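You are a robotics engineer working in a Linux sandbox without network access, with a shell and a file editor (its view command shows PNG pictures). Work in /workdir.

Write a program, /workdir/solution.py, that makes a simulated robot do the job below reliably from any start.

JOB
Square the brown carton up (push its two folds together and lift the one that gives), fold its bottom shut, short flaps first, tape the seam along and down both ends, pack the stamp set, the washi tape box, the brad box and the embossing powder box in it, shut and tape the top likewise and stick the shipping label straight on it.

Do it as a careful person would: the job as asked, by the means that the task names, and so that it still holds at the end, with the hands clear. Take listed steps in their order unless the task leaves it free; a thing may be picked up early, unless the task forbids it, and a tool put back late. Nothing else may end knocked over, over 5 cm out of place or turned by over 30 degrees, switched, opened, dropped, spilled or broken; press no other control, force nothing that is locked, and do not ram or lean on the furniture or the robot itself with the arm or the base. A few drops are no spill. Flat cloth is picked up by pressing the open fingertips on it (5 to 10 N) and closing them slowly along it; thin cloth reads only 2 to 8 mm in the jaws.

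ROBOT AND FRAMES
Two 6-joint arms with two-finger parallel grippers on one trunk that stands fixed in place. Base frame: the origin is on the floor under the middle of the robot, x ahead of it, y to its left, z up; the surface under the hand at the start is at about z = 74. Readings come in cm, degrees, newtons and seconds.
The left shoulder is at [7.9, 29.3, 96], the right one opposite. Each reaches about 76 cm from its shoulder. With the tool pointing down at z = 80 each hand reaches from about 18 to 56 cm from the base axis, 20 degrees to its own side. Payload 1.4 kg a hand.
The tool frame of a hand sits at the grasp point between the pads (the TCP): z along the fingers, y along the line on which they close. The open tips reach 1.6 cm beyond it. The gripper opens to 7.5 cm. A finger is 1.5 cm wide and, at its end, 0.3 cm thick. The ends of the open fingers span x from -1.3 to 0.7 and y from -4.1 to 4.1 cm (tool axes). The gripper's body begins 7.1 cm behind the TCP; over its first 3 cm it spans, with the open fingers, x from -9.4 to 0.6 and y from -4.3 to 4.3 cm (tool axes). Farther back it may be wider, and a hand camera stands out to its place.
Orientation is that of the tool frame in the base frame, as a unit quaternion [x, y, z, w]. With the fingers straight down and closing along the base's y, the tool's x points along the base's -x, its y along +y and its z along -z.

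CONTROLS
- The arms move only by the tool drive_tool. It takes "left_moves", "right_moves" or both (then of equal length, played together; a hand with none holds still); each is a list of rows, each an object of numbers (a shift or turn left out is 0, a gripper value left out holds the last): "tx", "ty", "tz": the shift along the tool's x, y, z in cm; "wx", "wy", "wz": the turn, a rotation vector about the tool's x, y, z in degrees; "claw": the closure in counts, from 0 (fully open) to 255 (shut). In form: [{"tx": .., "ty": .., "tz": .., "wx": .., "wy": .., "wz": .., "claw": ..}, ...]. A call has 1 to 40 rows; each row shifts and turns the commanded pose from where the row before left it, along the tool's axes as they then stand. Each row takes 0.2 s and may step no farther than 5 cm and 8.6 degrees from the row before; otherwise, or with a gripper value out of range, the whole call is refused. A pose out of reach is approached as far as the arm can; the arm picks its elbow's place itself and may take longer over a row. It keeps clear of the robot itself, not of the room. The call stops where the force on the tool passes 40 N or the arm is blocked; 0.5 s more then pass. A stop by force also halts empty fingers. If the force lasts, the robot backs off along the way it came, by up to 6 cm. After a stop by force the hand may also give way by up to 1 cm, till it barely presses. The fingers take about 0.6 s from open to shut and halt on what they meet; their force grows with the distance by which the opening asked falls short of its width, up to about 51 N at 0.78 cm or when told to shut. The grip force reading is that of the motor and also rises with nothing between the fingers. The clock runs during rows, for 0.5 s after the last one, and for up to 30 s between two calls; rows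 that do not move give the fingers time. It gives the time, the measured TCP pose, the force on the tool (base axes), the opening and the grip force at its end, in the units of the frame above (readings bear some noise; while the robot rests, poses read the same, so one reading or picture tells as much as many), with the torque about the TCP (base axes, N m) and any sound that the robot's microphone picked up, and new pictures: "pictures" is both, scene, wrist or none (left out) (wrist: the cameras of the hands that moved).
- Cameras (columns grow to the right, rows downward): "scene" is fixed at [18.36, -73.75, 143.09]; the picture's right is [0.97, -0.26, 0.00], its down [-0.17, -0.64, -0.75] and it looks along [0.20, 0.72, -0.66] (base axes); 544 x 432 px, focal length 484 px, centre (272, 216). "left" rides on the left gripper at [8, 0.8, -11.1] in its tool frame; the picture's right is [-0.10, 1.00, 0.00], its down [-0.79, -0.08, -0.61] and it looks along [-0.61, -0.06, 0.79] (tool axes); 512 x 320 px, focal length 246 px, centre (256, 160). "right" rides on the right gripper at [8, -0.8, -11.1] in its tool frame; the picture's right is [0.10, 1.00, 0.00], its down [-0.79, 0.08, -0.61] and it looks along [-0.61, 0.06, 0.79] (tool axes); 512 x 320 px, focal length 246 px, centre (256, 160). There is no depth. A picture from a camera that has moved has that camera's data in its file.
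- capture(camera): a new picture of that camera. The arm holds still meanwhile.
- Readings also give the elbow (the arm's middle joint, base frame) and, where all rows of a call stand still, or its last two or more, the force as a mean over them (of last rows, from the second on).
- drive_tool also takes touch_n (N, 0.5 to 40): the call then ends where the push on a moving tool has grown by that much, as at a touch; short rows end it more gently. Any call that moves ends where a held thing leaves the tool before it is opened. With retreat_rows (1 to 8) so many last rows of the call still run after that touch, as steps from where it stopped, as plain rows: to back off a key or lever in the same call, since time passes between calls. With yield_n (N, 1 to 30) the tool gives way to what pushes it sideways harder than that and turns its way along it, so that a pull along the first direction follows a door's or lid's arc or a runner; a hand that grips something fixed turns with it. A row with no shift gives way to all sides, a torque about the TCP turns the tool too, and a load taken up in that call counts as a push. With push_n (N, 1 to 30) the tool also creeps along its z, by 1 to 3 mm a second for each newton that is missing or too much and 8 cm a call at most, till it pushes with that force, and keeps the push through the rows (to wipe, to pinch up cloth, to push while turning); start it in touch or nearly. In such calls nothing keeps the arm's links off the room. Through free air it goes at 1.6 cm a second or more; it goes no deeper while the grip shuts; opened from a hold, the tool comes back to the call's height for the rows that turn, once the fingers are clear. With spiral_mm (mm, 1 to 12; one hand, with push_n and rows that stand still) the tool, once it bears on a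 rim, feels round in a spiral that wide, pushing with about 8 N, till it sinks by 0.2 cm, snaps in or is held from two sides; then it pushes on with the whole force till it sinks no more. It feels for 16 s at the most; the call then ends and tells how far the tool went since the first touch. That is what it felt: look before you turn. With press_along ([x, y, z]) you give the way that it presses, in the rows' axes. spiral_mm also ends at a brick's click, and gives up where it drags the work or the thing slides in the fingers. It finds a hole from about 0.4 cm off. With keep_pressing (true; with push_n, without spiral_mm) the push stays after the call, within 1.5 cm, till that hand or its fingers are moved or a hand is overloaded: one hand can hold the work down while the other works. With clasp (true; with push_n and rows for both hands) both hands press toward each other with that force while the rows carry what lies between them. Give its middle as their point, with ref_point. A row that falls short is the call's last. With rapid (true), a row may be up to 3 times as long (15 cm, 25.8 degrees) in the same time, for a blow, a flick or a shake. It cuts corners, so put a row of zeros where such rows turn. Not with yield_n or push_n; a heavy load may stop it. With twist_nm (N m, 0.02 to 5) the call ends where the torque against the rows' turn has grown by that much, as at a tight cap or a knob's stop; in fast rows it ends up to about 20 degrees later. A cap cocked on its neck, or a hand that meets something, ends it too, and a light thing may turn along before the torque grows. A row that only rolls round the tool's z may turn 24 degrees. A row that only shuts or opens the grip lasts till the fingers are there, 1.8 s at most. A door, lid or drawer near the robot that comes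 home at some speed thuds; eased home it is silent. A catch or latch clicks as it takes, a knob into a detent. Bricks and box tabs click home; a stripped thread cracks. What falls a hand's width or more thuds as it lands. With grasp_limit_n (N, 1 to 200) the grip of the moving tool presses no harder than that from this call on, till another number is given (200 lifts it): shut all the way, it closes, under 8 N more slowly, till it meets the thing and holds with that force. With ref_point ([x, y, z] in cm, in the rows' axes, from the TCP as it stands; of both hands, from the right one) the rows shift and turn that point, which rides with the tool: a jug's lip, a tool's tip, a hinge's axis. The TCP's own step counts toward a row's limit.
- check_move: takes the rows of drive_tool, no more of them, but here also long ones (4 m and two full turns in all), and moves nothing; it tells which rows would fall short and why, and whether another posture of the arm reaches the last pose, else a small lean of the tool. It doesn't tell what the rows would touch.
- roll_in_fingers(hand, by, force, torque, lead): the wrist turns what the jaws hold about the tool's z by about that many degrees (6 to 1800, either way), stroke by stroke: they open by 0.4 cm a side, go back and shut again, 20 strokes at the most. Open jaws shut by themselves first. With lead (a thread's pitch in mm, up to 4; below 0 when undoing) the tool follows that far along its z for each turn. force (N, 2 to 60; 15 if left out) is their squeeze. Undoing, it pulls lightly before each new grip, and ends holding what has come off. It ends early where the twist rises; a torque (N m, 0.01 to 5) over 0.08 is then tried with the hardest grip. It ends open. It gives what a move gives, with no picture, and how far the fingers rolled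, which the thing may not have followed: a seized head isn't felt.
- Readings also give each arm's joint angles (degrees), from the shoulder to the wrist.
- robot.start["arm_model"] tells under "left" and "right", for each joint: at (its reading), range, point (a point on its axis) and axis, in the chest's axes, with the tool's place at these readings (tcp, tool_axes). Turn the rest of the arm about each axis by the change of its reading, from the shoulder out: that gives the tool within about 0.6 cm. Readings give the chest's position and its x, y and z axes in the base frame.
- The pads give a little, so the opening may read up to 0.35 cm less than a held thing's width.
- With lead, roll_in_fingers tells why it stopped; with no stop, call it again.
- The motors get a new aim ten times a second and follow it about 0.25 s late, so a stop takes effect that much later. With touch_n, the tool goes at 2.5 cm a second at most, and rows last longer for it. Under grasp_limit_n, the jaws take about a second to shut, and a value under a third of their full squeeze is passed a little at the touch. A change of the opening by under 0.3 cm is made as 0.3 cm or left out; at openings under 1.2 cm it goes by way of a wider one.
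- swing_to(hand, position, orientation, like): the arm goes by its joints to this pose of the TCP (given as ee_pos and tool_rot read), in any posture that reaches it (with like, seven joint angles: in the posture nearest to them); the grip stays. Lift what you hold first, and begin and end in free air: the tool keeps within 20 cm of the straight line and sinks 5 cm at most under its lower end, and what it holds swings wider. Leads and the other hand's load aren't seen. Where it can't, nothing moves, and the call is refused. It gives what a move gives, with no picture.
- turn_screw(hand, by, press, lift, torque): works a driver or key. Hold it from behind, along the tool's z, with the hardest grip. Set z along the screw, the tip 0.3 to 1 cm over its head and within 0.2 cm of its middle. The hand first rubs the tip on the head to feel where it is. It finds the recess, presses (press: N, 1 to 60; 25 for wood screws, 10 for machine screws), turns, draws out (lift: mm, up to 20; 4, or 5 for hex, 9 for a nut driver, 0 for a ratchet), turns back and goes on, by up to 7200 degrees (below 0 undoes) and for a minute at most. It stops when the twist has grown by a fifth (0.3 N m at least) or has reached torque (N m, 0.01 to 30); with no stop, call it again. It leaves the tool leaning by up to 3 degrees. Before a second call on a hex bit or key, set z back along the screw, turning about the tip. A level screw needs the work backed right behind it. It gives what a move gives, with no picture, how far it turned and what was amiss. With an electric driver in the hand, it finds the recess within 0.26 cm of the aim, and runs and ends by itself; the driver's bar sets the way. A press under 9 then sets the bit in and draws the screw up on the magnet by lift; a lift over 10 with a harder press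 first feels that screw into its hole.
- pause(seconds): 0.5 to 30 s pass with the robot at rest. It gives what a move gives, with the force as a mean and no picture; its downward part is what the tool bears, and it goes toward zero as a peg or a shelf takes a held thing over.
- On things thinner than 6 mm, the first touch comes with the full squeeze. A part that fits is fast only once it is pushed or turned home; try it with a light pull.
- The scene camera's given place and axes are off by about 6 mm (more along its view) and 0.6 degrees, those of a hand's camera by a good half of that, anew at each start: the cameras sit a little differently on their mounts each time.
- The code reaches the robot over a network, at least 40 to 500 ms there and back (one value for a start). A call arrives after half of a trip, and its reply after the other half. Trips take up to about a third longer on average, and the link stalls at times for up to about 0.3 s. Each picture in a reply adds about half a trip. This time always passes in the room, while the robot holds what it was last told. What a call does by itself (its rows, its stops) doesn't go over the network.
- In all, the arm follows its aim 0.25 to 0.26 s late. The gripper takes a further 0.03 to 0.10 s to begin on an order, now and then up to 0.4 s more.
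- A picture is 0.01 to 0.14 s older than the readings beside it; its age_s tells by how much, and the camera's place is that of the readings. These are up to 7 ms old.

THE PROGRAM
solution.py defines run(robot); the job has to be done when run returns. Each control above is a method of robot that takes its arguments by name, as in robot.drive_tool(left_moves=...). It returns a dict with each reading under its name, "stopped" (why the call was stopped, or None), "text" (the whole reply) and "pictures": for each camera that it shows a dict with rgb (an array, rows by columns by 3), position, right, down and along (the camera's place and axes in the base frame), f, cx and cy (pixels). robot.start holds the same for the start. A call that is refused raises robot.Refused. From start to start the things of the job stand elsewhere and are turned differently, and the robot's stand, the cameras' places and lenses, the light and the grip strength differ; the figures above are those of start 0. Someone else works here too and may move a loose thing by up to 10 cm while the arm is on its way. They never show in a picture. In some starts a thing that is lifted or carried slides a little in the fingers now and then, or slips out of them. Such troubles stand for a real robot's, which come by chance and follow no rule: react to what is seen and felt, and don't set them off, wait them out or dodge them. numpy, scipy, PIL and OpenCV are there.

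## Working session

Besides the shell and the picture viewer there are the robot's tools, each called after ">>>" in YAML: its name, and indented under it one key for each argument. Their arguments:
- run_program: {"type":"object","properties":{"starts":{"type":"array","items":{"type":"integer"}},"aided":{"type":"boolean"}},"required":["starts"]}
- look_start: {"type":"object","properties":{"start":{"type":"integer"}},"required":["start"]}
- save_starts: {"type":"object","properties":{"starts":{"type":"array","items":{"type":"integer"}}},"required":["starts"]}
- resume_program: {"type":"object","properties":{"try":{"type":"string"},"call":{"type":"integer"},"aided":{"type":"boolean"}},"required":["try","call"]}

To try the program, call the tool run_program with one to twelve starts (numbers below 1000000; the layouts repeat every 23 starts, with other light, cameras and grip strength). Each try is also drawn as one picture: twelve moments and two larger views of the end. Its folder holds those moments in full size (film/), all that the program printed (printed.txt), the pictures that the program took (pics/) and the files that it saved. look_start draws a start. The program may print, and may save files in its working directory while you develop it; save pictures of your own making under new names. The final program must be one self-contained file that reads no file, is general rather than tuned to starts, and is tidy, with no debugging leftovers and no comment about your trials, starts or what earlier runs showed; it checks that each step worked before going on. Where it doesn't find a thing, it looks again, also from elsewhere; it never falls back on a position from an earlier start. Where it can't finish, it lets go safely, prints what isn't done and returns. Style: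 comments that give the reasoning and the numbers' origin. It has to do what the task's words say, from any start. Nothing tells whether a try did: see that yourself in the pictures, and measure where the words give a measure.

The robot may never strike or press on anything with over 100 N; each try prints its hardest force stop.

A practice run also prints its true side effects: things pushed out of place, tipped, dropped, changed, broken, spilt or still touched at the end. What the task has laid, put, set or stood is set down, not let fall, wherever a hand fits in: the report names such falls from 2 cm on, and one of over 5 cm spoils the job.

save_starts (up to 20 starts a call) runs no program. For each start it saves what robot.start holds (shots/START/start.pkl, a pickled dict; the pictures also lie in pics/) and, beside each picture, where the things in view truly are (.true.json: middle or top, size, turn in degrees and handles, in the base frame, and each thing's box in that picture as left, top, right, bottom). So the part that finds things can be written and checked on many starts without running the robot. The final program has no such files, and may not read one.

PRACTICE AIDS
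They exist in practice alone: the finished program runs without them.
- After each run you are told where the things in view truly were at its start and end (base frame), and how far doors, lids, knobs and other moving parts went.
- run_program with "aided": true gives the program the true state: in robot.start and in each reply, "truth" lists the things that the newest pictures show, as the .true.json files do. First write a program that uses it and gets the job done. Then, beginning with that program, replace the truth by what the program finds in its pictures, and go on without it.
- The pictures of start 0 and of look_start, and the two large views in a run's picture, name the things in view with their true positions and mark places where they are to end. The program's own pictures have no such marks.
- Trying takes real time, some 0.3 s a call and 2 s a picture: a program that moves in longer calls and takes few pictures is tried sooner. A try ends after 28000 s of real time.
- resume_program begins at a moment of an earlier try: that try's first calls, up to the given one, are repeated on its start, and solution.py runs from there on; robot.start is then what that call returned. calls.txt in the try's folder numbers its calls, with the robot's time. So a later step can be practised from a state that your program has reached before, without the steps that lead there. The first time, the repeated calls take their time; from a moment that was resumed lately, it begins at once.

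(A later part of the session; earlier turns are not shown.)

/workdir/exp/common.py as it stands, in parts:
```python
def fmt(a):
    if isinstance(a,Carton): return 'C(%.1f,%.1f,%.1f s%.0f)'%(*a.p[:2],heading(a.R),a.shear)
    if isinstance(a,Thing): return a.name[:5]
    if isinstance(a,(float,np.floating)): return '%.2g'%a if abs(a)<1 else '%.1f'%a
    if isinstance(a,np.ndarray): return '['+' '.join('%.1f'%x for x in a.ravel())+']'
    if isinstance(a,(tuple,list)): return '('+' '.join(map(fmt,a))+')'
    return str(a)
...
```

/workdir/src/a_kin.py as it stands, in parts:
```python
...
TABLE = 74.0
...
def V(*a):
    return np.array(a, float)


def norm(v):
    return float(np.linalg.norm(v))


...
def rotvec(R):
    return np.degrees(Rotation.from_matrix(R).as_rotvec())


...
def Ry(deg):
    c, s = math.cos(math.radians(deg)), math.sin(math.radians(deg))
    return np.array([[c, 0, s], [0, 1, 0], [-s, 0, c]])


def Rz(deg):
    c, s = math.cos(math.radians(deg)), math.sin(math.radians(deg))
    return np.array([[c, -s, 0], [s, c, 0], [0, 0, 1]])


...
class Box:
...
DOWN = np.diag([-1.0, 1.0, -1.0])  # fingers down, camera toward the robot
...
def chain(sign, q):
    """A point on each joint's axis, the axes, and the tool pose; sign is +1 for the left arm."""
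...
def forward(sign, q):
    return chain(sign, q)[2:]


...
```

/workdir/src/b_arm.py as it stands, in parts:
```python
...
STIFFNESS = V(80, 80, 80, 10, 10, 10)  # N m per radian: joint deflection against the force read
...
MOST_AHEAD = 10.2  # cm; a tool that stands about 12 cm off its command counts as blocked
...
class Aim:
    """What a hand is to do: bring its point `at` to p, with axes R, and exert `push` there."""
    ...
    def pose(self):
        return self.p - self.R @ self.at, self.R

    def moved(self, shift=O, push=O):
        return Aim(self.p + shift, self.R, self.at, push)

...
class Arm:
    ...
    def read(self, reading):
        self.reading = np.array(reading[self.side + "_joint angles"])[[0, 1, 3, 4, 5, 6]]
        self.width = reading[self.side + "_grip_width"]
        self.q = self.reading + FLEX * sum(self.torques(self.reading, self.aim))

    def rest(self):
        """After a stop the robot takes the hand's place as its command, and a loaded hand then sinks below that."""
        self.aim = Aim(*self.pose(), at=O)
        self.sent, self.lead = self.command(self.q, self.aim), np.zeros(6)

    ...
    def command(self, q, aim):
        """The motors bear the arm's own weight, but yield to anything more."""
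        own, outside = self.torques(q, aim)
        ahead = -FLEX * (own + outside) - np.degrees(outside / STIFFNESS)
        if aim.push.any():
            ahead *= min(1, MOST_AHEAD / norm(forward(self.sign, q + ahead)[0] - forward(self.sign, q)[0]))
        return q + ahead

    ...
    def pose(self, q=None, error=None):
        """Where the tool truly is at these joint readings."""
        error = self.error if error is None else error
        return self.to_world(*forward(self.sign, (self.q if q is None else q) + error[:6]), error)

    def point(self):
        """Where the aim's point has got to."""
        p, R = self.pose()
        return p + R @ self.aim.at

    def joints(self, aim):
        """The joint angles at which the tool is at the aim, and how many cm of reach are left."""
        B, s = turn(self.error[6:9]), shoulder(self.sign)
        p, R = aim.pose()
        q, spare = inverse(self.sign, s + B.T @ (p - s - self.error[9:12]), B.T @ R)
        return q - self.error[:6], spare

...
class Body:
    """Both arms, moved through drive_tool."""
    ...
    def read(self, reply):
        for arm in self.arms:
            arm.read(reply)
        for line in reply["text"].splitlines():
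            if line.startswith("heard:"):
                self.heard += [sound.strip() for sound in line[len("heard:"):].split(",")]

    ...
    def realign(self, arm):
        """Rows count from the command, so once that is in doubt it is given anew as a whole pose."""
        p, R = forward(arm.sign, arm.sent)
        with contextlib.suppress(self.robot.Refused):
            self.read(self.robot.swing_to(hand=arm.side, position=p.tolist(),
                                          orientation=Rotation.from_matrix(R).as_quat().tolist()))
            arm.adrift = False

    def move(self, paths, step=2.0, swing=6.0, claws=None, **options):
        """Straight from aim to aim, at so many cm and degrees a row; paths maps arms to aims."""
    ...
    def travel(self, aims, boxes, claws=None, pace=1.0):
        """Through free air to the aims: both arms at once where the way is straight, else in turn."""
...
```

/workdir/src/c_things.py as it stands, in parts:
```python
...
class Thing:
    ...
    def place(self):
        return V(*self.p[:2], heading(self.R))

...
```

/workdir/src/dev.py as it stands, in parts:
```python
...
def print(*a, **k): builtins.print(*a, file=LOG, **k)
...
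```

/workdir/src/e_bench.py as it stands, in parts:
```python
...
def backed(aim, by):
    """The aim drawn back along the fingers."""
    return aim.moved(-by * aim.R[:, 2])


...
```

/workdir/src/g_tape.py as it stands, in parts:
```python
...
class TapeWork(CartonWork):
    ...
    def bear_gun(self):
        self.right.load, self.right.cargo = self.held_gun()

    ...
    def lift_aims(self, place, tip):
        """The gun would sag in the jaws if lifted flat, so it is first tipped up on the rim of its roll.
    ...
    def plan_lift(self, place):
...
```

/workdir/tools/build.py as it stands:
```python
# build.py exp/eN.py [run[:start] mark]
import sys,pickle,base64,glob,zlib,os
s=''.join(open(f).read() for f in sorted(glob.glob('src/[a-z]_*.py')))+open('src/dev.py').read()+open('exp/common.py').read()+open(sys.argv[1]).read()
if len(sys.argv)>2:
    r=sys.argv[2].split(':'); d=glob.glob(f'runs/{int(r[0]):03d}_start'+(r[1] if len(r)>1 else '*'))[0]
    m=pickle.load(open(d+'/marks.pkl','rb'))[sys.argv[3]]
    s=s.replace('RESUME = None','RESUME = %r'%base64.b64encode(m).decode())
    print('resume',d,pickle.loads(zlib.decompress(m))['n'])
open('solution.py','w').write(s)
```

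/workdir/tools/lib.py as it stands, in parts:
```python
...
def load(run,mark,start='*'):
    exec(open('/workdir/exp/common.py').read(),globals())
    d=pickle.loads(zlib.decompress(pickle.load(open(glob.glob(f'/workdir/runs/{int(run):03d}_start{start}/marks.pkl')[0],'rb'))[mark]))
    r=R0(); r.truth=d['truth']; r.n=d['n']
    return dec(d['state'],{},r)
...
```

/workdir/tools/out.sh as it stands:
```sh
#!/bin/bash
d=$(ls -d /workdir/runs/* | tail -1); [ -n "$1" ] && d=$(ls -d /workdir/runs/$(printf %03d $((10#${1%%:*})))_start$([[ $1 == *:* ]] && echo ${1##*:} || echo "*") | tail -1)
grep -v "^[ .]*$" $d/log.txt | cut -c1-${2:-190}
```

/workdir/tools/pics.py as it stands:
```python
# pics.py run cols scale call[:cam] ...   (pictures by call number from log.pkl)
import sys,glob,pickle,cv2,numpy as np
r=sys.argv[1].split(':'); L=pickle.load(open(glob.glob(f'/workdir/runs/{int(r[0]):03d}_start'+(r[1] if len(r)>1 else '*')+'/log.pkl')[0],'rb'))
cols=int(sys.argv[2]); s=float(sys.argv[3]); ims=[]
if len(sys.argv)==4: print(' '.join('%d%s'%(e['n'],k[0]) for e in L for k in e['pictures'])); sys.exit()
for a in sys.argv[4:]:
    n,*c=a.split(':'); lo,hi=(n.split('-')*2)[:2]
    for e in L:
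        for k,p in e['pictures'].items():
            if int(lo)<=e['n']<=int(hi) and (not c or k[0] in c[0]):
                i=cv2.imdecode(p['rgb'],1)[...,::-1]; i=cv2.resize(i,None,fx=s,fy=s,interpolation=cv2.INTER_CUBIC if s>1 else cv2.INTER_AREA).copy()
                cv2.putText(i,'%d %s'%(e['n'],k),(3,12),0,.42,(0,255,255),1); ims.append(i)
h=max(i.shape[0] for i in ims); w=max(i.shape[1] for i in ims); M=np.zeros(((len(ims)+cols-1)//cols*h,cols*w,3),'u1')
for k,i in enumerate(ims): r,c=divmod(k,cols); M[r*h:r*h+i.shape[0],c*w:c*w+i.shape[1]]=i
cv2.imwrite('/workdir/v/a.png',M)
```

```bash
cd /workdir && cat > /tmp/c31.py <<'E'
exec(open('/workdir/tools/lib.py').read()); print=builtins.print
for st in (31,35,20,27,32,38):
    b=load(121,'shut1',st); arm=b.right; place=b.gun.place(); tip,r=b.plan_lift(place); aims=b.lift_aims(place,tip); b.bear_gun()
    for aim in aims[1:]:
        q,sp=arm.joints(aim); cmd=arm.command(q,aim)
        print(st,fmt(place),tip,'%.1f'%r,'lag %.1f'%norm(forward(arm.sign,cmd)[0]-forward(arm.sign,q)[0]),'%.1f'%norm(rotvec(forward(arm.sign,cmd)[1].T@forward(arm.sign,q)[1])),np.round(cmd-q,1),np.round(cmd),'%.1f'%sp)
E
python /tmp/c31.py
```

```text
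31 [52.8 -63.0 22.0] 60 3.3 lag 6.7 11.7 [ 0.  -2.5 -1.3 -7.4 -2.   3.4] [-48.  43. 119. -58.  86. 105.] 20.9
31 [52.8 -63.0 22.0] 60 3.3 lag 6.9 11.9 [ 0.  -2.5 -1.6 -7.4 -1.9  3.4] [-48.  26. 118. -41.  86. 105.] 20.6
35 [42.3 -57.7 18.0] 60 3.6 lag 5.5 11.0 [ 0.  -2.  -1.  -7.4 -1.9  3.4] [-51.  36. 146. -74.  87. 105.] 31.2
35 [42.3 -57.7 18.0] 60 3.6 lag 5.9 11.4 [ 0.  -1.9 -1.5 -7.4 -1.9  3.4] [-51.  11. 145. -49.  87. 105.] 30.9
20 [52.7 -48.1 31.4] 60 2.9 lag 6.1 11.8 [ 0.  -2.2 -1.2 -7.7 -1.7  3.4] [-33.  37. 138. -73.  92. 107.] 27.9
20 [52.7 -48.1 31.4] 60 2.9 lag 6.4 12.2 [ 0.  -2.1 -1.5 -7.7 -1.7  3.4] [-33.  16. 138. -51.  92. 107.] 27.7
27 [53.4 -59.0 25.7] 60 3.2 lag 6.6 11.7 [ 0.  -2.5 -1.3 -7.4 -1.9  3.3] [-43.  45. 119. -56.  86. 105.] 21.1
27 [53.4 -59.0 25.7] 60 3.2 lag 6.8 11.9 [ 0.  -2.5 -1.6 -7.4 -1.9  3.3] [-43.  28. 119. -39.  86. 105.] 21.1
32 [52.6 -56.8 22.0] 60 2.8 lag 6.6 12.4 [ 0.  -2.4 -1.3 -7.9 -1.6  3.4] [-40.  39. 129. -64.  95. 106.] 24.6
32 [52.6 -56.8 22.0] 60 2.8 lag 6.9 12.7 [ 0.  -2.3 -1.6 -7.9 -1.6  3.4] [-40.  21. 128. -45.  96. 106.] 24.3
38 [52.5 -43.7 35.2] 60 2.9 lag 6.0 11.9 [ 0.  -2.1 -1.1 -7.8 -1.6  3.4] [-27.  35. 144. -76.  94. 106.] 30.0
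38 [52.5 -43.7 35.2] 60 2.9 lag 6.3 12.3 [ 0.  -2.  -1.5 -7.8 -1.6  3.4] [-27.  12. 142. -51.  94. 106.] 29.6
```

```bash
cd /workdir && cat > exp/p4.py <<'E'
def main(b):
    arm=b.right; b.read(b.robot.start); b.left.rest(); arm.rest()
    def lag():
        P,Q=forward(-1,arm.sent); p,R=forward(-1,arm.reading); return 'lag %.1f'%norm(P-p)+fmt(P-p)+' rot %.1f'%(norm(rotvec(Q.T@R)))+' '+fmt(arm.sent-arm.reading)+' f '+fmt(V(*b.robot.last['right_contact_force']))+' z %.1f'%p[2]
    place=b.gun.place(); tip,r=b.plan_lift(place); flat,tipped,up=b.lift_aims(place,tip)
    print(tipped.pose()[0],arm.pose()[0])
    b.bear_gun(); load=arm.load
    def tr(tag,aim,**k):
        try: b.move({arm:aim},**k); print(tag,lag())
        except Stopped as e: print(tag,'STOP',str(e)[11:60],lag())
    tr('lift',up,step=.9)
    for share in (0,.3,.6,.8,1,1.2):
        arm.load=(load[0]*share,load[1]); tr('share %.1f'%share,up.moved(3*Z))
        tr('   again',up.moved(3*Z))
    arm.load=load
    for d in (V(0,8,3),V(-8,8,3),V(-8,16,6),V(0,0,12),V(4,-3,3)):
        tr('at'+fmt(d),up.moved(d)); tr('   again',up.moved(d))
E
python tools/build.py exp/p4.py 121:31 shut1
```

```text
resume runs/121_start31 329
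```

>>> resume_program:
  try: "121_start31"
  call: 359
  aided: true

```text
start 31: the program ran to its end; ended at 795 s after 23 calls; force stops 0; side effects: tape gun is still touched; picture: runs/125_start31/film.png
truly, at the start (base frame, cm): brown carton middle [45.9, -22.0, 74.2], turned -80.0 degrees; stamp set middle [48.3, -5.5, 75.5], turned 163.0 degrees; brown carton inside top [41.8, -22.7, 81.3], turned -80.0 degrees; washi tape box middle [40.6, 3.5, 75.9], turned -35.0 degrees; brad box middle [57.2, -4.2, 75.2], turned 96.0 degrees; embossing powder box middle [52.8, 5.7, 75.7], turned -22.0 degrees; shipping label middle [65.8, 2.5, 81.5], turned -93.0 degrees; brown carton front bottom flap middle [37.7, -23.4, 74.2], turned to 0.0 degrees (shut 90.0, open 0.0); brown carton back bottom flap middle [40.0, -37.2, 75.1], turned to 0.0 degrees (shut 90.0, open 0.0); brown carton left bottom flap middle [37.5, -20.4, 74.8], turned to 0.0 degrees (shut 90.0, open 0.0); brown carton left wall middle [45.4, -19.1, 74.8], turned to 2.0 degrees (shut 90.0, open 0.0); brown carton back wall middle [48.3, -35.8, 75.1], turned to 178.0 degrees (shut 90.0, open 0.0); brown carton left top flap middle [53.3, -17.7, 74.8], turned to 0.0 degrees (shut 90.0, open 0.0); brown carton front top flap middle [54.2, -20.6, 74.2], turned to 0.0 degrees (shut 90.0, open 0.0); brown carton back top flap middle [56.5, -34.4, 75.1], turned to 0.0 degrees (shut 90.0, open 0.0); red tape gun middle [52.4, -56.9, 76.9], turned 10.0 degrees
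truly, at the end (base frame, cm): stamp set middle [48.3, -5.4, 75.5], turned 163.0 degrees; washi tape box middle [40.6, 3.5, 75.9], turned -35.0 degrees; brad box middle [57.2, -4.2, 75.2], turned 96.0 degrees; embossing powder box middle [52.8, 5.7, 75.7], turned -22.0 degrees; shipping label middle [65.8, 2.5, 81.5], turned -93.0 degrees; red tape gun middle [56.0, -65.6, 90.6], turned 21.0 degrees; brown carton left bottom flap middle [40.1, -16.3, 90.0], turned to 95.4 degrees (shut 90.0, open 0.0); brown carton left wall middle [38.1, -13.3, 85.9], turned to 90.2 degrees (shut 90.0, open 0.0); folded purple t-shirt middle [43.5, -86.9, 77.0], turned -89.0 degrees; folded purple t-shirt middle [44.1, -86.4, 75.0], turned -91.0 degrees; brown carton front bottom flap middle [40.1, -24.3, 92.9], turned to 52.1 degrees (shut 90.0, open 0.0); brown carton back bottom flap middle [47.3, -19.3, 92.9], turned to 52.7 degrees (shut 90.0, open 0.0); brown carton left top flap middle [38.1, -13.3, 77.9], turned to 0.0 degrees (shut 90.0, open 0.0); brown carton back wall middle [49.7, -17.8, 85.9], turned to 89.8 degrees (shut 90.0, open 0.0); brown carton right bottom flap middle [47.4, -27.3, 90.0], turned to 95.5 degrees (shut 90.0, open 0.0); brown carton right wall middle [49.4, -30.2, 85.9], turned to 90.2 degrees (shut 90.0, open 0.0)
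truly, parts that move: brown carton front bottom flap turns from 90 (shut) to 0 (open) degrees: 0 at the start, -7.2 to 89.5 on the way, 52.1 at the end; brown carton back bottom flap turns from 90 (shut) to 0 (open) degrees: 0 at the start, -5.7 to 90.5 on the way, 52.7 at the end; brown carton left bottom flap turns from 90 (shut) to 0 (open) degrees: 0 at the start, 0 to 157.2 on the way, 95.4 at the end; brown carton left wall turns from 90 (shut) to 0 (open) degrees: 2 at the start, 2 to 135 on the way, 90.2 at the end; brown carton back wall turns from 90 (shut) to 0 (open) degrees: 178 at the start, 45 to 178 on the way, 89.8 at the end; brown carton left top flap turns from 90 (shut) to 0 (open) degrees: 0 at the start, 0 to 0 on the way, 0 at the end; brown carton front top flap turns from 90 (shut) to 0 (open) degrees: 0 at the start, -0.3 to 2.5 on the way, 1.3 at the end; brown carton back top flap turns from 90 (shut) to 0 (open) degrees: 0 at the start, -0.9 to 1.3 on the way, -0 at the end
```

```bash
cd /workdir && tools/out.sh "" 220 | grep -v ">>#"
```

```text
[ 47.96 -66.57  81.8 ] [ 47.96 -65.98  81.48]
lift STOP row 12 (right hand): the arm was blocked; the com lag 5.1[1.4 -0.8 4.8] rot 9.0 [0.0 -1.7 -1.2 -5.6 -1.8 2.6] f [0.3 -0.2 -3.3] z 89.8
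share 0.0 lag 7.2[1.9 -1.2 6.9] rot 11.7 [-0.3 -3.1 -2.4 -5.5 -3.3 3.0] f [0.2 -0.4 -5.8] z 89.8
   again lag 7.2[1.9 -1.2 6.9] rot 11.7 [-0.3 -3.1 -2.4 -5.5 -3.3 3.0] f [-0.4 0.3 -5.0] z 89.8
share 0.3 STOP row 1 (right hand): the arm was blocked; the comm lag 1.4[0.5 -0.3 1.2] rot 2.5 [0.0 -0.5 -0.4 -1.5 -0.6 0.7] f [-0.1 -0.3 -4.7] z 88.2
   again STOP row 6 (right hand): the arm was blocked; the comm lag 1.5[0.5 -0.3 1.4] rot 2.6 [0.0 -0.5 -0.4 -1.6 -0.6 0.8] f [0.0 0.5 -3.6] z 90.8
share 0.6 STOP row 4 (right hand): the arm was blocked; the comm lag 3.0[0.9 -0.5 2.9] rot 5.4 [0.0 -1.0 -0.8 -3.3 -1.1 1.6] f [-0.1 -0.3 -3.0] z 92.5
   again STOP row 3 (right hand): the arm was blocked; the comm lag 3.0[0.9 -0.5 2.8] rot 5.3 [0.0 -1.0 -0.8 -3.2 -1.2 1.5] f [-0.4 -0.2 -2.6] z 91.2
share 0.8 STOP row 4 (right hand): the arm was blocked; the comm lag 4.1[1.1 -0.6 3.9] rot 7.2 [0.0 -1.3 -1.0 -4.4 -1.5 2.1] f [0.2 0.2 -2.7] z 92.6
   again STOP row 3 (right hand): the arm was blocked; the comm lag 4.0[1.2 -0.7 3.7] rot 7.1 [0.0 -1.3 -1.0 -4.3 -1.6 2.0] f [-0.5 1.0 -3.9] z 91.3
share 1.0 STOP row 4 (right hand): the arm was blocked; the comm lag 5.0[1.4 -0.7 4.8] rot 9.0 [0.0 -1.7 -1.3 -5.5 -1.9 2.6] f [0.2 -0.2 -4.0] z 92.2
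   again STOP row 3 (right hand): the arm was blocked; the comm lag 4.9[1.4 -0.8 4.7] rot 8.8 [0.0 -1.7 -1.3 -5.3 -2.0 2.5] f [-0.1 -0.9 -2.7] z 91.3
share 1.2 STOP row 4 (right hand): the arm was blocked; the comm lag 6.1[1.6 -0.8 5.8] rot 10.8 [0.0 -2.0 -1.6 -6.6 -2.3 3.1] f [0.1 -0.5 -2.2] z 92.4
   again STOP row 3 (right hand): the arm was blocked; the comm lag 6.0[1.7 -0.9 5.7] rot 10.6 [0.0 -2.0 -1.5 -6.5 -2.4 3.0] f [0.3 0.4 -2.4] z 91.5
at[0.0 8.0 3.0] lag 7.8[1.3 -0.6 7.7] rot 14.0 [-0.2 -3.7 -1.3 -8.2 -1.7 3.1] f [2.6 -2.1 -4.6] z 94.3
   again lag 7.9[1.3 -0.7 7.7] rot 14.1 [-0.2 -3.7 -1.3 -8.3 -1.7 3.1] f [1.1 -2.1 -4.4] z 94.3
at[-8.0 8.0 3.0] lag 6.6[1.2 -0.8 6.5] rot 12.8 [-0.7 -2.7 -1.2 -8.5 -3.3 3.0] f [2.4 -1.0 -5.8] z 94.5
   again lag 6.6[1.2 -0.8 6.5] rot 12.8 [-0.7 -2.7 -1.2 -8.5 -3.3 3.0] f [2.2 -1.8 -4.9] z 94.5
at[-8.0 16.0 6.0] lag 5.9[0.9 -0.4 5.9] rot 12.6 [-0.5 -2.7 -0.5 -8.7 -1.9 2.7] f [3.8 -2.9 -4.3] z 98.2
   again lag 6.0[0.9 -0.5 5.9] rot 12.7 [-0.6 -2.7 -0.6 -8.7 -1.9 2.7] f [1.4 -2.1 -4.5] z 98.2
at[0.0 0.0 12.0] lag 7.2[0.7 -0.3 7.2] rot 12.0 [-0.5 -2.7 -2.1 -6.7 -2.9 2.6] f [-2.0 2.4 -5.3] z 103.6
   again lag 7.1[0.8 -0.3 7.1] rot 11.9 [-0.4 -2.6 -2.1 -6.7 -2.9 2.7] f [-1.5 1.6 -5.2] z 103.7
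at[4.0 -3.0 3.0] lag 8.4[1.8 -0.9 8.2] rot 13.5 [0.3 -2.4 -3.3 -7.3 -1.8 3.6] f [-2.5 3.5 -2.7] z 94.1
   again lag 8.4[1.8 -0.9 8.2] rot 13.5 [0.3 -2.4 -3.3 -7.3 -1.8 3.6] f [-2.0 1.4 -3.5] z 94.1
```

```bash
cd /workdir && cat > exp/p4.py <<'E'
def main(b):
    arm=b.right; b.read(b.robot.start); b.left.rest(); arm.rest()
    def lag():
        P,Q=forward(-1,arm.sent); p,R=forward(-1,arm.reading); return 'lag %.1f'%norm(P-p)+' rot %.1f'%(norm(rotvec(Q.T@R)))+' '+fmt(arm.sent-arm.reading)+' fz %.1f'%b.robot.last['right_contact_force'][2]
    place=b.gun.place(); tip,r=b.plan_lift(place); flat,tipped,up=b.lift_aims(place,tip)
    b.bear_gun()
    def tr(aim,**k):
        t=b.robot.last['time_s']
        try: b.move({arm:aim},**k); return 'ok '+lag()+' %.1fs'%(b.robot.last['time_s']-t)
        except Stopped as e: return 'STOP '+str(e)[11:17]+' %.1fs'%(b.robot.last['time_s']-t)
    def goto(aim):
        q=arm.joints(aim)[0]; arm.aim=aim; arm.lead=np.zeros(6); arm.sent=arm.command(q,aim); b.realign(arm)
    tr(up,step=.9)
    for d in (O,V(-8,16,0),V(5,-3,0)):
        for step,tail,way in ((.9,0,1),(.9,1,1),(.9,3,1),(.3,0,1),(3,0,1),(3,2,1),(.9,0,-1),(3,0,-1)):
            goto(up.moved(d+(3-3*way)*Z)); end=up.moved(d+(3+3*way)*Z)
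            print(fmt(d),step,tail,way,tr([end]*(1+tail),step=step))
E
python tools/build.py exp/p4.py 121:31 shut1
```

```text
resume runs/121_start31 329
```

>>> resume_program:
  try: "121_start31"
  call: 359
  aided: true

```text
start 31: the program ran to its end; ended at 841 s after 49 calls; force stops 0; side effects: tape gun is still touched; picture: runs/126_start31/film.png
truly, at the start (base frame, cm): brown carton middle [45.9, -22.0, 74.2], turned -80.0 degrees; stamp set middle [48.3, -5.5, 75.5], turned 163.0 degrees; brown carton inside top [41.8, -22.7, 81.3], turned -80.0 degrees; washi tape box middle [40.6, 3.5, 75.9], turned -35.0 degrees; brad box middle [57.2, -4.2, 75.2], turned 96.0 degrees; embossing powder box middle [52.8, 5.7, 75.7], turned -22.0 degrees; shipping label middle [65.8, 2.5, 81.5], turned -93.0 degrees; brown carton front bottom flap middle [37.7, -23.4, 74.2], turned to 0.0 degrees (shut 90.0, open 0.0); brown carton back bottom flap middle [40.0, -37.2, 75.1], turned to 0.0 degrees (shut 90.0, open 0.0); brown carton left bottom flap middle [37.5, -20.4, 74.8], turned to 0.0 degrees (shut 90.0, open 0.0); brown carton left wall middle [45.4, -19.1, 74.8], turned to 2.0 degrees (shut 90.0, open 0.0); brown carton back wall middle [48.3, -35.8, 75.1], turned to 178.0 degrees (shut 90.0, open 0.0); brown carton left top flap middle [53.3, -17.7, 74.8], turned to 0.0 degrees (shut 90.0, open 0.0); brown carton front top flap middle [54.2, -20.6, 74.2], turned to 0.0 degrees (shut 90.0, open 0.0); brown carton back top flap middle [56.5, -34.4, 75.1], turned to 0.0 degrees (shut 90.0, open 0.0); red tape gun middle [52.4, -56.9, 76.9], turned 10.0 degrees
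truly, at the end (base frame, cm): brown carton middle [37.8, -25.8, 85.9], turned -56.0 degrees; stamp set middle [48.3, -5.4, 75.5], turned 163.0 degrees; washi tape box middle [40.6, 3.5, 75.9], turned -35.0 degrees; brad box middle [57.2, -4.2, 75.2], turned 96.0 degrees; embossing powder box middle [52.8, 5.7, 75.7], turned -22.0 degrees; shipping label middle [65.8, 2.5, 81.5], turned -93.0 degrees; red tape gun middle [58.1, -66.3, 90.5], turned 20.0 degrees; brown carton left bottom flap middle [40.1, -16.3, 90.0], turned to 95.4 degrees (shut 90.0, open 0.0); brown carton left wall middle [38.1, -13.3, 85.9], turned to 90.2 degrees (shut 90.0, open 0.0); folded purple t-shirt middle [43.5, -86.9, 77.0], turned -89.0 degrees; brown carton front bottom flap middle [40.1, -24.3, 92.9], turned to 52.1 degrees (shut 90.0, open 0.0); folded purple t-shirt middle [44.1, -86.4, 75.0], turned -91.0 degrees; brown carton back bottom flap middle [47.3, -19.3, 92.9], turned to 52.7 degrees (shut 90.0, open 0.0); brown carton left top flap middle [38.1, -13.3, 77.9], turned to 0.0 degrees (shut 90.0, open 0.0); brown carton back wall middle [49.7, -17.8, 85.9], turned to 89.8 degrees (shut 90.0, open 0.0); brown carton right bottom flap middle [47.4, -27.3, 90.0], turned to 95.5 degrees (shut 90.0, open 0.0)
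truly, parts that move: brown carton front bottom flap turns from 90 (shut) to 0 (open) degrees: 0 at the start, 0 to 52.1 on the way, 52.1 at the end; brown carton back bottom flap turns from 90 (shut) to 0 (open) degrees: 0 at the start, 0 to 52.7 on the way, 52.7 at the end; brown carton left bottom flap turns from 90 (shut) to 0 (open) degrees: 0 at the start, 0 to 95.4 on the way, 95.4 at the end; brown carton left wall turns from 90 (shut) to 0 (open) degrees: 2 at the start, 2 to 90.2 on the way, 90.2 at the end; brown carton back wall turns from 90 (shut) to 0 (open) degrees: 178 at the start, 89.8 to 178 on the way, 89.8 at the end; brown carton left top flap turns from 90 (shut) to 0 (open) degrees: 0 at the start, 0 to 0 on the way, 0 at the end; brown carton front top flap turns from 90 (shut) to 0 (open) degrees: 0 at the start, 0 to 1.3 on the way, 1.3 at the end; brown carton back top flap turns from 90 (shut) to 0 (open) degrees: 0 at the start, 0 to 0 on the way, 0 at the end
```

```bash
cd /workdir && tools/out.sh "" 220 | grep -v ">>#"
```

```text
[0.0 0.0 0.0] 0.9 0 1 STOP row 7  2.6s
[0.0 0.0 0.0] 0.9 1 1 STOP row 8  2.7s
[0.0 0.0 0.0] 0.9 3 1 STOP row 10 3.1s
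[0.0 0.0 0.0] 0.3 0 1 STOP row 20 5.1s
[0.0 0.0 0.0] 3 0 1 STOP row 2  1.5s
[0.0 0.0 0.0] 3 2 1 STOP row 4  1.9s
[0.0 0.0 0.0] 0.9 0 -1 ok lag 4.1 rot 8.3 [-0.0 -0.7 -0.8 -6.1 -1.8 3.0] fz -2.3 2.0s
[0.0 0.0 0.0] 3 0 -1 ok lag 4.4 rot 8.7 [-0.1 -1.0 -0.8 -6.3 -1.8 2.8] fz -3.1 1.0s
[-8.0 16.0 0.0] 0.9 0 1 ok lag 5.6 rot 10.3 [0.1 -1.9 -2.4 -5.2 -0.6 3.1] fz -6.8 2.0s
[-8.0 16.0 0.0] 0.9 1 1 ok lag 5.5 rot 10.3 [0.1 -1.7 -2.2 -5.7 -0.9 2.8] fz -5.6 2.2s
[-8.0 16.0 0.0] 0.9 3 1 ok lag 5.5 rot 10.3 [0.1 -1.9 -2.2 -5.5 -0.9 2.7] fz -5.9 2.6s
[-8.0 16.0 0.0] 0.3 0 1 ok lag 5.6 rot 10.7 [-0.0 -1.9 -2.1 -6.0 -1.1 2.7] fz -6.3 4.7s
[-8.0 16.0 0.0] 3 0 1 ok lag 5.1 rot 9.9 [0.2 -1.7 -1.7 -5.8 -1.0 2.7] fz -6.7 1.0s
[-8.0 16.0 0.0] 3 2 1 ok lag 5.2 rot 10.0 [-0.0 -1.4 -2.0 -5.9 -1.1 2.7] fz -5.5 1.4s
[-8.0 16.0 0.0] 0.9 0 -1 ok lag 4.1 rot 9.1 [-0.1 -0.5 -0.8 -7.0 -1.1 2.6] fz -1.0 2.1s
[-8.0 16.0 0.0] 3 0 -1 ok lag 4.3 rot 9.4 [-0.1 -1.0 -0.8 -6.8 -1.1 2.6] fz -1.2 1.0s
[5.0 -3.0 0.0] 0.9 0 1 STOP row 7  2.5s
[5.0 -3.0 0.0] 0.9 1 1 STOP row 8  2.8s
[5.0 -3.0 0.0] 0.9 3 1 STOP row 10 3.2s
[5.0 -3.0 0.0] 0.3 0 1 STOP row 20 5.1s
[5.0 -3.0 0.0] 3 0 1 STOP row 2  1.6s
[5.0 -3.0 0.0] 3 2 1 STOP row 4  1.9s
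[5.0 -3.0 0.0] 0.9 0 -1 ok lag 4.5 rot 8.8 [0.0 -1.0 -0.7 -6.4 -1.7 2.9] fz -2.4 2.0s
[5.0 -3.0 0.0] 3 0 -1 ok lag 4.5 rot 8.7 [0.0 -1.1 -0.6 -6.3 -1.7 2.9] fz -2.7 1.0s
```

```bash
cd /workdir && cat > exp/p3.py <<'E'
def begin(spy):
    b=Body(spy); b.done=0; return b
def main(b):
    global MOST_AHEAD
    arm=b.left; MOST_AHEAD=99
    def lag():
        P,Q=forward(1,arm.sent); p,R=forward(1,arm.reading); pts,ax,_,_=chain(1,arm.reading)
        J=np.c_[np.cross(ax,(p-pts)/100),ax]; w=np.linalg.solve(J,np.radians(arm.sent-arm.reading)*STIFFNESS)
        return 'lag %.2f rot %.1f F %.2f'%(norm(P-p),norm(rotvec(Q.T@R)),norm(w[:3]))+' '+fmt(arm.sent-arm.reading)+' f %.1f'%norm(V(*b.robot.last['left_contact_force']))
    b.move({arm:backed(arm.aim,8).moved(5*Z)})
    for xy,lean,roll in (((44,22),35,0),((48,25),45,0),((52,25),55,0),((58,30),60,0),((64,35),65,0),((40,25),55,90),((52,25),65,90),((62,35),70,90),((70,38),72,90)):
        R=Ry(-lean)@Rz(roll)@DOWN
        try:
            top=Aim(V(*xy,TABLE+6),R); b.travel({arm:top},[Box((75,0,69),np.eye(3),(120,200,10))]); b.realign(arm)
            while arm.point()[2]<arm.aim.p[2]+1 and arm.aim.p[2]>68: b.move({arm:arm.aim.moved(-1*Z)})
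            top=Aim(arm.point(),R); b.move({arm:top}); last=''
            for F in np.r_[np.arange(4,14,.5),np.arange(14,26,1)]:
                try:
                    b.move({arm:top.moved(O,-F*Z)}); last='%.1f '%F+lag()
                except Stopped as e:
                    last+=' STOP '+str(e)[30:60]; break
            print(xy,lean,roll,'z %.1f'%top.p[2],last)
        except Trouble as e: print(xy,e)
        b.move({arm:Aim(arm.point(),arm.pose()[1])}); b.move({arm:arm.aim.moved(6*Z)})
E
python tools/build.py exp/p3.py
```

```text
(no output)
```

>>> resume_program:
  try: "121_start22"
  call: 846
  aided: true

```text
start 22: the program ran to its end; ended at 1945 s after 321 calls; force stops 1, the hardest at 40 N; side effects: order washi broken; tape gun is still touched; picture: runs/127_start22/film.png
truly, at the start (base frame, cm): stamp set middle [40.0, 11.8, 75.5], turned 0.0 degrees; brown carton inside top [43.3, -5.8, 81.3], turned -90.0 degrees; washi tape box middle [35.9, 20.0, 75.9], turned -108.0 degrees; brad box middle [67.2, 3.9, 75.2], turned 111.0 degrees; embossing powder box middle [55.2, 14.2, 75.7], turned -73.0 degrees; shipping label middle [66.0, 16.2, 81.5], turned -90.0 degrees; brown carton back bottom flap middle [39.1, -19.7, 75.1], turned to 0.0 degrees (shut 90.0, open 0.0); brown carton front bottom flap middle [39.1, -5.8, 74.2], turned to 0.0 degrees (shut 90.0, open 0.0); brown carton left bottom flap middle [39.5, -2.7, 74.8], turned to 0.0 degrees (shut 90.0, open 0.0); brown carton right bottom flap middle [39.5, -22.8, 74.4], turned to -0.0 degrees (shut 90.0, open 0.0); brown carton back wall middle [47.5, -19.7, 75.1], turned to 178.0 degrees (shut 90.0, open 0.0); brown carton left wall middle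 [47.5, -2.7, 74.8], turned to 2.0 degrees (shut 90.0, open 0.0); brown carton right wall middle [47.5, -22.8, 74.4], turned to 2.0 degrees (shut 90.0, open 0.0); brown carton back top flap middle [55.9, -19.7, 75.1], turned to 0.0 degrees (shut 90.0, open 0.0); brown carton front top flap middle [55.9, -5.8, 74.2], turned to 0.0 degrees (shut 90.0, open 0.0); brown carton left top flap middle [55.5, -2.7, 74.8], turned to 0.0 degrees (shut 90.0, open 0.0)
truly, at the end (base frame, cm): brown carton middle [49.0, -15.5, 79.0], turned -48.0 degrees; red tape gun middle [47.8, -25.8, 97.7], turned 138.0 degrees; brown carton right top flap middle [48.1, -25.1, 83.4], turned to 89.7 degrees (shut 90.0, open 0.0); brown carton front top flap middle [46.4, -17.9, 83.8], turned to 90.0 degrees (shut 90.0, open 0.0); brown carton back top flap middle [40.8, -22.5, 83.8], turned to 89.6 degrees (shut 90.0, open 0.0); brown carton left top flap middle [39.1, -15.3, 83.1], turned to 94.9 degrees (shut 90.0, open 0.0); brown carton right wall middle [50.4, -27.8, 79.0], turned to 91.3 degrees (shut 90.0, open 0.0); brown carton back wall middle [38.1, -24.9, 79.0], turned to 88.7 degrees (shut 90.0, open 0.0); brown carton left wall middle [36.8, -12.6, 79.0], turned to 91.3 degrees (shut 90.0, open 0.0); label feeder middle [68.6, 16.3, 77.7], turned -90.0 degrees; carton leaflet middle [81.9, -12.7, 87.3], turned -90.0 degrees
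truly, parts that move: brown carton back bottom flap turns from 90 (shut) to 0 (open) degrees: 0 at the start, 0 to 0 on the way, 0 at the end; brown carton front bottom flap turns from 90 (shut) to 0 (open) degrees: 0 at the start, 0 to 0 on the way, 0 at the end; brown carton left bottom flap turns from 90 (shut) to 0 (open) degrees: 0 at the start, 0 to 0 on the way, 0 at the end; brown carton right bottom flap turns from 90 (shut) to 0 (open) degrees: -0 at the start, -0 to -0 on the way, -0 at the end; brown carton back wall turns from 90 (shut) to 0 (open) degrees: 178 at the start, 88.7 to 178 on the way, 88.7 at the end; brown carton left wall turns from 90 (shut) to 0 (open) degrees: 2 at the start, 2 to 91.3 on the way, 91.3 at the end; brown carton right wall turns from 90 (shut) to 0 (open) degrees: 2 at the start, 2 to 91.3 on the way, 91.3 at the end; brown carton back top flap turns from 90 (shut) to 0 (open) degrees: 0 at the start, 0 to 90.5 on the way, 89.6 at the end
```

```bash
cd /workdir && tools/out.sh "" 220 | grep -v ">>#"
```

```text
(44, 22) 35 0 z 73.2 25.0 lag 15.05 rot 29.0 F 29.80 [0.0 7.5 4.1 17.4 -2.3 0.1] f 30.5
(48, 25) stopped in row 1 (left hand): the force on the tool passed its limit at 40 N (the readings are from after the stop); the commanded pose is now the measured one
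(52, 25) 55 0 z 73.9 16.0 lag 14.42 rot 24.7 F 25.19 [-0.1 6.2 4.9 13.5 -0.2 -0.6] f 25.2 STOP the arm was blocked (hand on s
(58, 30) 60 0 z 68.0 17.0 lag 8.95 rot 15.6 F 11.63 [0.2 3.7 1.7 10.1 0.8 -1.3] f 11.9 STOP the arm was blocked (hand on s
(64, 35) 65 0 z 68.1 25.0 lag 0.94 rot 1.1 F 3.64 [-0.2 0.8 0.1 0.2 0.2 -0.3] f 0.7
(40, 25) a pose is out of reach
(52, 25) 65 90 z 72.7 12.5 lag 13.41 rot 25.6 F 21.34 [0.4 5.4 1.8 17.8 2.0 -4.3] f 21.6 STOP the arm was blocked (hand on s
(62, 35) 70 90 z 70.7 11.5 lag 11.40 rot 18.2 F 15.46 [0.7 5.0 2.6 9.0 1.5 -10.3] f 15.5 STOP the arm was blocked (hand on s
(70, 38) 72 90 z 68.1 25.0 lag 1.17 rot 1.4 F 6.30 [-0.0 0.9 -0.1 0.5 0.5 -0.4] f 1.4
```

```bash
cd /workdir && grep -c ">>#" runs/126_start31/log.txt; tools/out.sh 121:29 190 | sed -n '/MARK spread/,$p' | head -16; tools/out.sh 121:29 190 | head -5; python tools/pics.py 121:29 3 1 | tr ' ' '\n' | tail -42 | tr '\n' ' '
```

```text
13
   real 82 s cpu 19 MARK spread 485 t 1128.0
#488 relay stamp [54.7 0.6 -1.8] 109 8 (left ((-30 0 0) 4.0) ([54.4 -1.5 -30.0] 0)) 4.0 
#491 confirm stamp [-0.2 -0.2 -1.8] 0.98 
#498 seize stamp 4.7 [0.1 -0.0 0.0] 
^^^^^^^^^^^^^^^^^^^^^^^^^^^^
  File "solution.py", line 1216, in watch
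    for more in itertools.chain((self.peer(arm, thing.p[None], 24, 38, lean=lean) for lean in (0.4, 0.15, 0.5)), self.scan()):
                ~~~~~~~~~~~~~~~^^^^^^^^^^^^^^^^^^^^^^^^^^^^^^^^^^^^^^^^^^^^^^^^^^^^^^^^^^^^^^^^^^^^^^^^^^^^^^^^^^^^^^^^^^^^^^
  File "solution.py", line 1070, in scan
    choice = [(in_view(aim, left), arm, aim) for spot in self.rng.choice(left, 6) for arm in self.arms
                                                         ~~~~~~~~~~~~~~~^^^^^^^^^
  File "numpy/random/_generator.pyx", line 869, in numpy.random._generator.Generator.choice
ValueError: a cannot be empty unless no samples are taken
Trying again: cannot see the washi tape box
#87 leaflet [63.8 -7.9 74.0] -0.44 0.49 
   real 271 s cpu 39 MARK seen 87 t 210.4
#90 stage [43.2 -37.0 10.0] [44.1 -44.4 35.0] 2.8 
#92 confirm tape  [-0.0 -0.1 0.0] 1.1 
414r 415s 418s 419l 420r 429l 431r 432s 435s 436l 437r 448l 450r 451s 454s 455l 456r 467l 469r 470s 472s 473l 474r 482l 484r 485s 487l 488s 491l 507s 508s 509s 511r 512s 515r 516s 519r 520s 523l 524s 527r 528s 
```

```bash
cd /workdir && sed -n '1,/def top_inside/p' src/h_pack.py
```

```text
# --------------------------------------------------------------------- packing

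# For each box: its place in the carton with the hand's lean to the robot, and the grip (pitch, and how far off its
# middle). These leave the most room between the hand, the walls and the boxes before it, and keep the wrist's motor
# off the far long flap. The low boxes go under one short flap and the other end stays empty, so both can bend deep.
SLOTS = dict(zip(GOODS, (((3.2, -5.6, 18), (10, 2)), ((-2.6, 2.8, -8), (-6, -2)),
                         ((-2.4, -6.3, 0), (12, 1.6)), ((3.3, 2.8, 15), (-3, -2.1)))))
DROOP = 10  # degrees by which the label hangs below the fingers' line


class PackWork(TapeWork):
    def __init__(self, robot):
        super().__init__(robot)
        self.lifted = []  # the boxes that have been held over the carton
        self.label_stage = "on the feeder"

    @staticmethod
    def box_aim(thing, p, R, way):
        """The fingers 1.9 cm deep on the box's long sides; the jaws straighten a box that lies askew in them."""
        pitch, along, turned = way
        I = R @ Rz(turned)
        return Aim(p + R @ V(along * np.sign(cos(turned)), 0, thing.height - 0.3), I @ Ry(pitch) @ DOWN, O)

    def rate_grip(self, arm, thing, place, way):
        aim = self.box_aim(thing, *thing.on_table(place), way)
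        return self.rate(arm, [aim, backed(aim, 3), backed(aim, 10), aim.moved(7 * Z)], self.obstacles(thing)[1:], (), 6.8)

    def slot_aims(self, carton, thing):
        """From above the flaps down to the floor."""
        (x, y, tilt), grip = SLOTS[thing.name]
        length, width, height = thing.solids[0][1]
        z = CARD - HEIGHT / 2 + height / 2 * cos(tilt) + width / 2 * abs(sin(tilt))
        return [self.box_aim(thing, carton.p + carton.R @ V(x * across, y * along, z + up), carton.R @ Ry(-lean) @ Rz(90), (*grip, 0))
                for across, along, up, lean in ((0.1, 0.7, 17.5, 22), (0.2, 0.85, 11, 4 + tilt / 3), (1, 1, 5, tilt), (1, 1, 0, tilt))]

    def rate_packing(self, carton):
        """Best where the right hand reaches in and a hand's width is left between the carton and the boxes."""
        goods = [self.things[name] for name in GOODS]
        aims = [aim for thing in goods for aim in self.slot_aims(carton, thing)]
        waiting = [box for thing in goods if thing.p is not None for box in thing.boxes()]
        return min(self.rate(self.right, aims, self.obstacles(self.carton)[1:], (), 5),
                   max(clearance(carton.balls(), waiting) / 4 - 0.5, 0.1))

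    def pick(self, arm, thing, way):
        self.seize(arm, thing, lambda place: self.box_aim(thing, *thing.on_table(place), way), 6.8, thing.solids[0][1][1])
        p, R = arm.aim.pose()
        arm.cargo = np.c_[(thing.boxes()[0].corners() - p) @ R, np.full(8, 0.3)]
        self.put_back = functools.partial(self.set_down, arm, thing, arm.aim, thing.place())
        self.move({arm: arm.aim.moved(7 * Z)})

    def set_down(self, arm, thing, aim, place):
        if arm.width > 1.5:
            self.go({arm: aim.moved(7 * Z)}, but=[thing])
            self.move({arm: aim.moved(1.5 * Z)})
            self.settle(arm)
            self.move({arm: aim.moved(-0.3 * Z)}, step=0.6)
            thing.p, thing.R = thing.on_table(place)
        self.let_go(arm, 6.5)

    def plan_direct(self, thing, place):
        ways = [(*SLOTS[thing.name][1], turned) for turned in (0, 180)]
        return best(ways, lambda way: self.rate_grip(self.right, thing, place, way), 3)

    def grips(self, thing, place):
        """The good ways for either hand to take a box, each with its rating."""
        arms = [arm for arm in self.arms if norm((place - shoulder(arm.sign))[:2]) < 68]
        grips = [(arm, (-pitch, 0, turned + skew)) for skew in (0, 15, -15, 28, -28) for pitch in (0, 15, 30, -15, 45, -30)
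                 for turned in (0, 180) for arm in arms]
        for arm, way in grips:
            rating = self.rate_grip(arm, thing, place, way) - abs(wrap(way[2], 180)) / 25
            if rating > -0.3:
                yield arm, way, rating

    def relay(self, thing):
        """Set a box down where the right hand can take it the way it has to go in; False if there is no way to."""
        start, boxes = thing.place(), self.obstacles(thing)[1:] + STAND
        grips = sorted(self.grips(thing, start), key=lambda g: -min(g[2], 2.5))[:8]
        spots = [V(x, y, TABLE + 2) for x in np.arange(self.near_edge + 5, 58, 2.5) for y in np.arange(-44, start[1] + 12, 2.5)]
        spots = [p for p in spots if grips and clearance(V(*p, 6)[None], boxes) > 0]
        spots.sort(key=lambda p: norm(p[:2] - start[:2]))
        goals = [place for p in spots for place in (V(*p[:2], yaw) for yaw in range(-90, 90, 30))
                 if self.plan_direct(thing, place)[1] > 2]

        def rate(option):
            (arm, way, rating), goal, turned = option
            return min(rating + 1, self.rate_grip(arm, thing, goal, (way[0], 0, turned)))

        option, rating = best(itertools.product(grips, goals, (0, 180)), rate, 2.2)
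        self.note("relay", thing, start, len(goals), len(grips), option and (option[0][0].side, option[0][1:], option[1:]), rating)
        if rating < 0:
            return False
        (arm, way, _), goal, turned = option
        self.park(self.other(arm))
        self.pick(arm, thing, way)
        self.set_down(arm, thing, self.box_aim(thing, *thing.on_table(goal), (way[0], 0, turned)), goal)
        return True

    @staticmethod
    def pull_aim(arm, thing, shift, way, share, up=0.0, force=0.0):
        """The back of the shut fingertips on a box's top, near its trailing edge so that it does not tip."""
        pitch, swing, roll = way
        room = np.array(thing.solids[0][1][:2]) / 2 - 1.2
        p = thing.p + thing.height * Z - unit(shift) * (room / (np.abs(unit(shift) @ thing.R)[:2] + 1e-6)).min()
        out = Rz(math.degrees(math.atan2(*(thing.p - shoulder(arm.sign))[1::-1])) + swing)
        return Aim(p + share * shift + up * Z, out @ Ry(-pitch) @ Rz(roll) @ DOWN, TIP,
                   force * (0.5 * min(share, 1) * unit(shift) - Z))

    def rate_spot(self, thing, place):
        """By the best grip there; a place that is only nearer to the middle of the hands' reach is worth a little, too."""
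        nearer = (norm(thing.p[:2] - (35, -5)) - norm(place[:2] - (35, -5))) / 20
        return max(nearer, best(self.grips(thing, place), lambda grip: grip[2], 2.5)[1])

    def make_room(self):
        """Slide the box that is nearest to the carton farther off."""
        balls = self.carton.balls()

        def gap(thing, place):
            return clearance(balls, [Box(*thing.on_table(place), thing.solids[0][1])])

        goods = [self.things[name] for name in GOODS if self.things[name].p is not None]
        if goods:
            thing = min(goods, key=lambda thing: gap(thing, thing.place()))
            self.watch(thing, self.left)
            self.pull(thing, lambda place: min(self.rate_spot(thing, place), (gap(thing, place) - gap(thing, thing.place())) / 3))

    def pull(self, thing, worth):
        """Slide a box under a fingertip to a place that is worth more."""
        start, boxes = thing.place(), self.obstacles(thing)[1:]
        corners = np.c_[thing.boxes()[0].corners(), np.zeros(8)]
        gap = min(1, clearance(corners, boxes) - 0.2)

        def hand(option):
            shift, arm, way = option
            return self.rate(arm, [self.pull_aim(arm, thing, shift, way, *key) for key in ((0, 0, 4), (1, 0, 4), (0, 6), (1, 6))], boxes)

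        def plan(shift):
            goal = start + shift
            if goal[0] < self.near_edge + 5 or min(clearance(corners + k * V(*shift, 0), boxes) for k in (0.3, 0.6, 1)) < gap:
                return None, -9
            ways = itertools.product([shift], self.arms, itertools.product((25, 40, 55, 65), (0, 30, -30), (90, -90)))
            option, rating = best(ways, hand, 2.5)
            return option, min(rating, worth(goal)) if rating > 0 else rating

        shifts = [Rz(angle) @ V(far, 0, 0) for far in (6, 10, 14) for angle in (180, 150, 210, 120, 240, 90, 270, 60, 300, 30, 330, 0)]
        option, rating = best(map(plan, shifts), lambda plan: plan[1], 2.2)[0]
        self.note("pull", thing, start, option and (option[0], option[1].side, option[2]), rating)
        if rating < 0:
            raise Trouble("the %s is out of reach" % thing.name)
        shift, arm, way = option

        def aim(*key):
            return self.pull_aim(arm, thing, shift, way, *key)

        self.park(self.other(arm))
        self.go({arm: aim(0, 6)}, {arm: 0})
        self.confirm(thing, arm)
        self.move({arm: aim(0, 1)})
        self.settle(arm)
        top = self.land({arm: aim(0)})[arm]
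        self.move({arm: [aim(0, top, 4), aim(0.2, top, 4), aim(1, top, 4), aim(1, top)]}, step=0.7)
        self.move({arm: aim(1, 6)})
        thing.p = thing.p + shift

    def fetch(self, thing):
        """Get a box into the right hand."""
        for _ in range(6):
            self.watch(thing, min(self.arms, key=lambda a: norm(shoulder(a.sign) - thing.p)))
            way, rating = self.plan_direct(thing, thing.place())
            if rating > 0.8:
                self.park(self.left)
                return self.pick(self.right, thing, way)
            if not self.relay(thing):
                self.pull(thing, functools.partial(self.rate_spot, thing))
        raise Trouble("the right hand cannot take the " + thing.name)

    def lower(self, thing):
        """Set the box on the carton's floor; if it lands on a neighbour or a flap, try a little beside."""
        arm = self.right
        self.go({arm: self.slot_aims(self.carton, thing)[0]}, but=[thing])
        self.watch_carton(arm, views=self.look(arm))
        carton = self.carton
        above, entry, hover, floor = aims = self.slot_aims(carton, thing)
        if self.rate(arm, aims, self.obstacles(carton, thing)[1:], (), 5) < -0.5:
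            raise Trouble("the carton is not where it was")
        self.lifted.append(thing)
        self.move({arm: above})
        self.settle(arm)
        self.move({arm: entry}, step=1.2)
        for aside in np.sign(SLOTS[thing.name][0][0]) * V(0, 0.6, -0.6, 1.1):
            self.move({arm: hover.moved(aside * carton.R[:, 0])}, step=1.2)
            self.settle(arm, within=0.3)
            self.move({arm: floor.moved(aside * carton.R[:, 0])}, step=0.8)
            self.note("slot", thing, carton.R.T @ (arm.point() - arm.aim.p))
            if arm.point()[2] < floor.p[2] + 1.6:
                break
        else:
            self.move({arm: [hover, entry, above]}, step=1.5)
            raise Trouble("the %s does not go down" % thing.name)
        if thing.name == [*GOODS][-1]:  # the last one has come down clear of the first, and is slid up to it
            down, along = arm.aim, carton.R[:, 1]
            self.move({arm: [down.moved(0.3 * Z), down.moved(0.3 * Z - 2.2 * along), down.moved(-1.6 * along)]}, step=0.5)
            self.note("slid", carton.R.T @ (arm.point() - arm.aim.p))
        arm.cargo, self.put_back = NOTHING, None
        self.grip({arm: arm.width + 1.1})
        self.move({arm: [arm.aim.moved(2.5 * Z), hover, entry, above]}, step=1.5)

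    def top_inside(self, thing, view):
```

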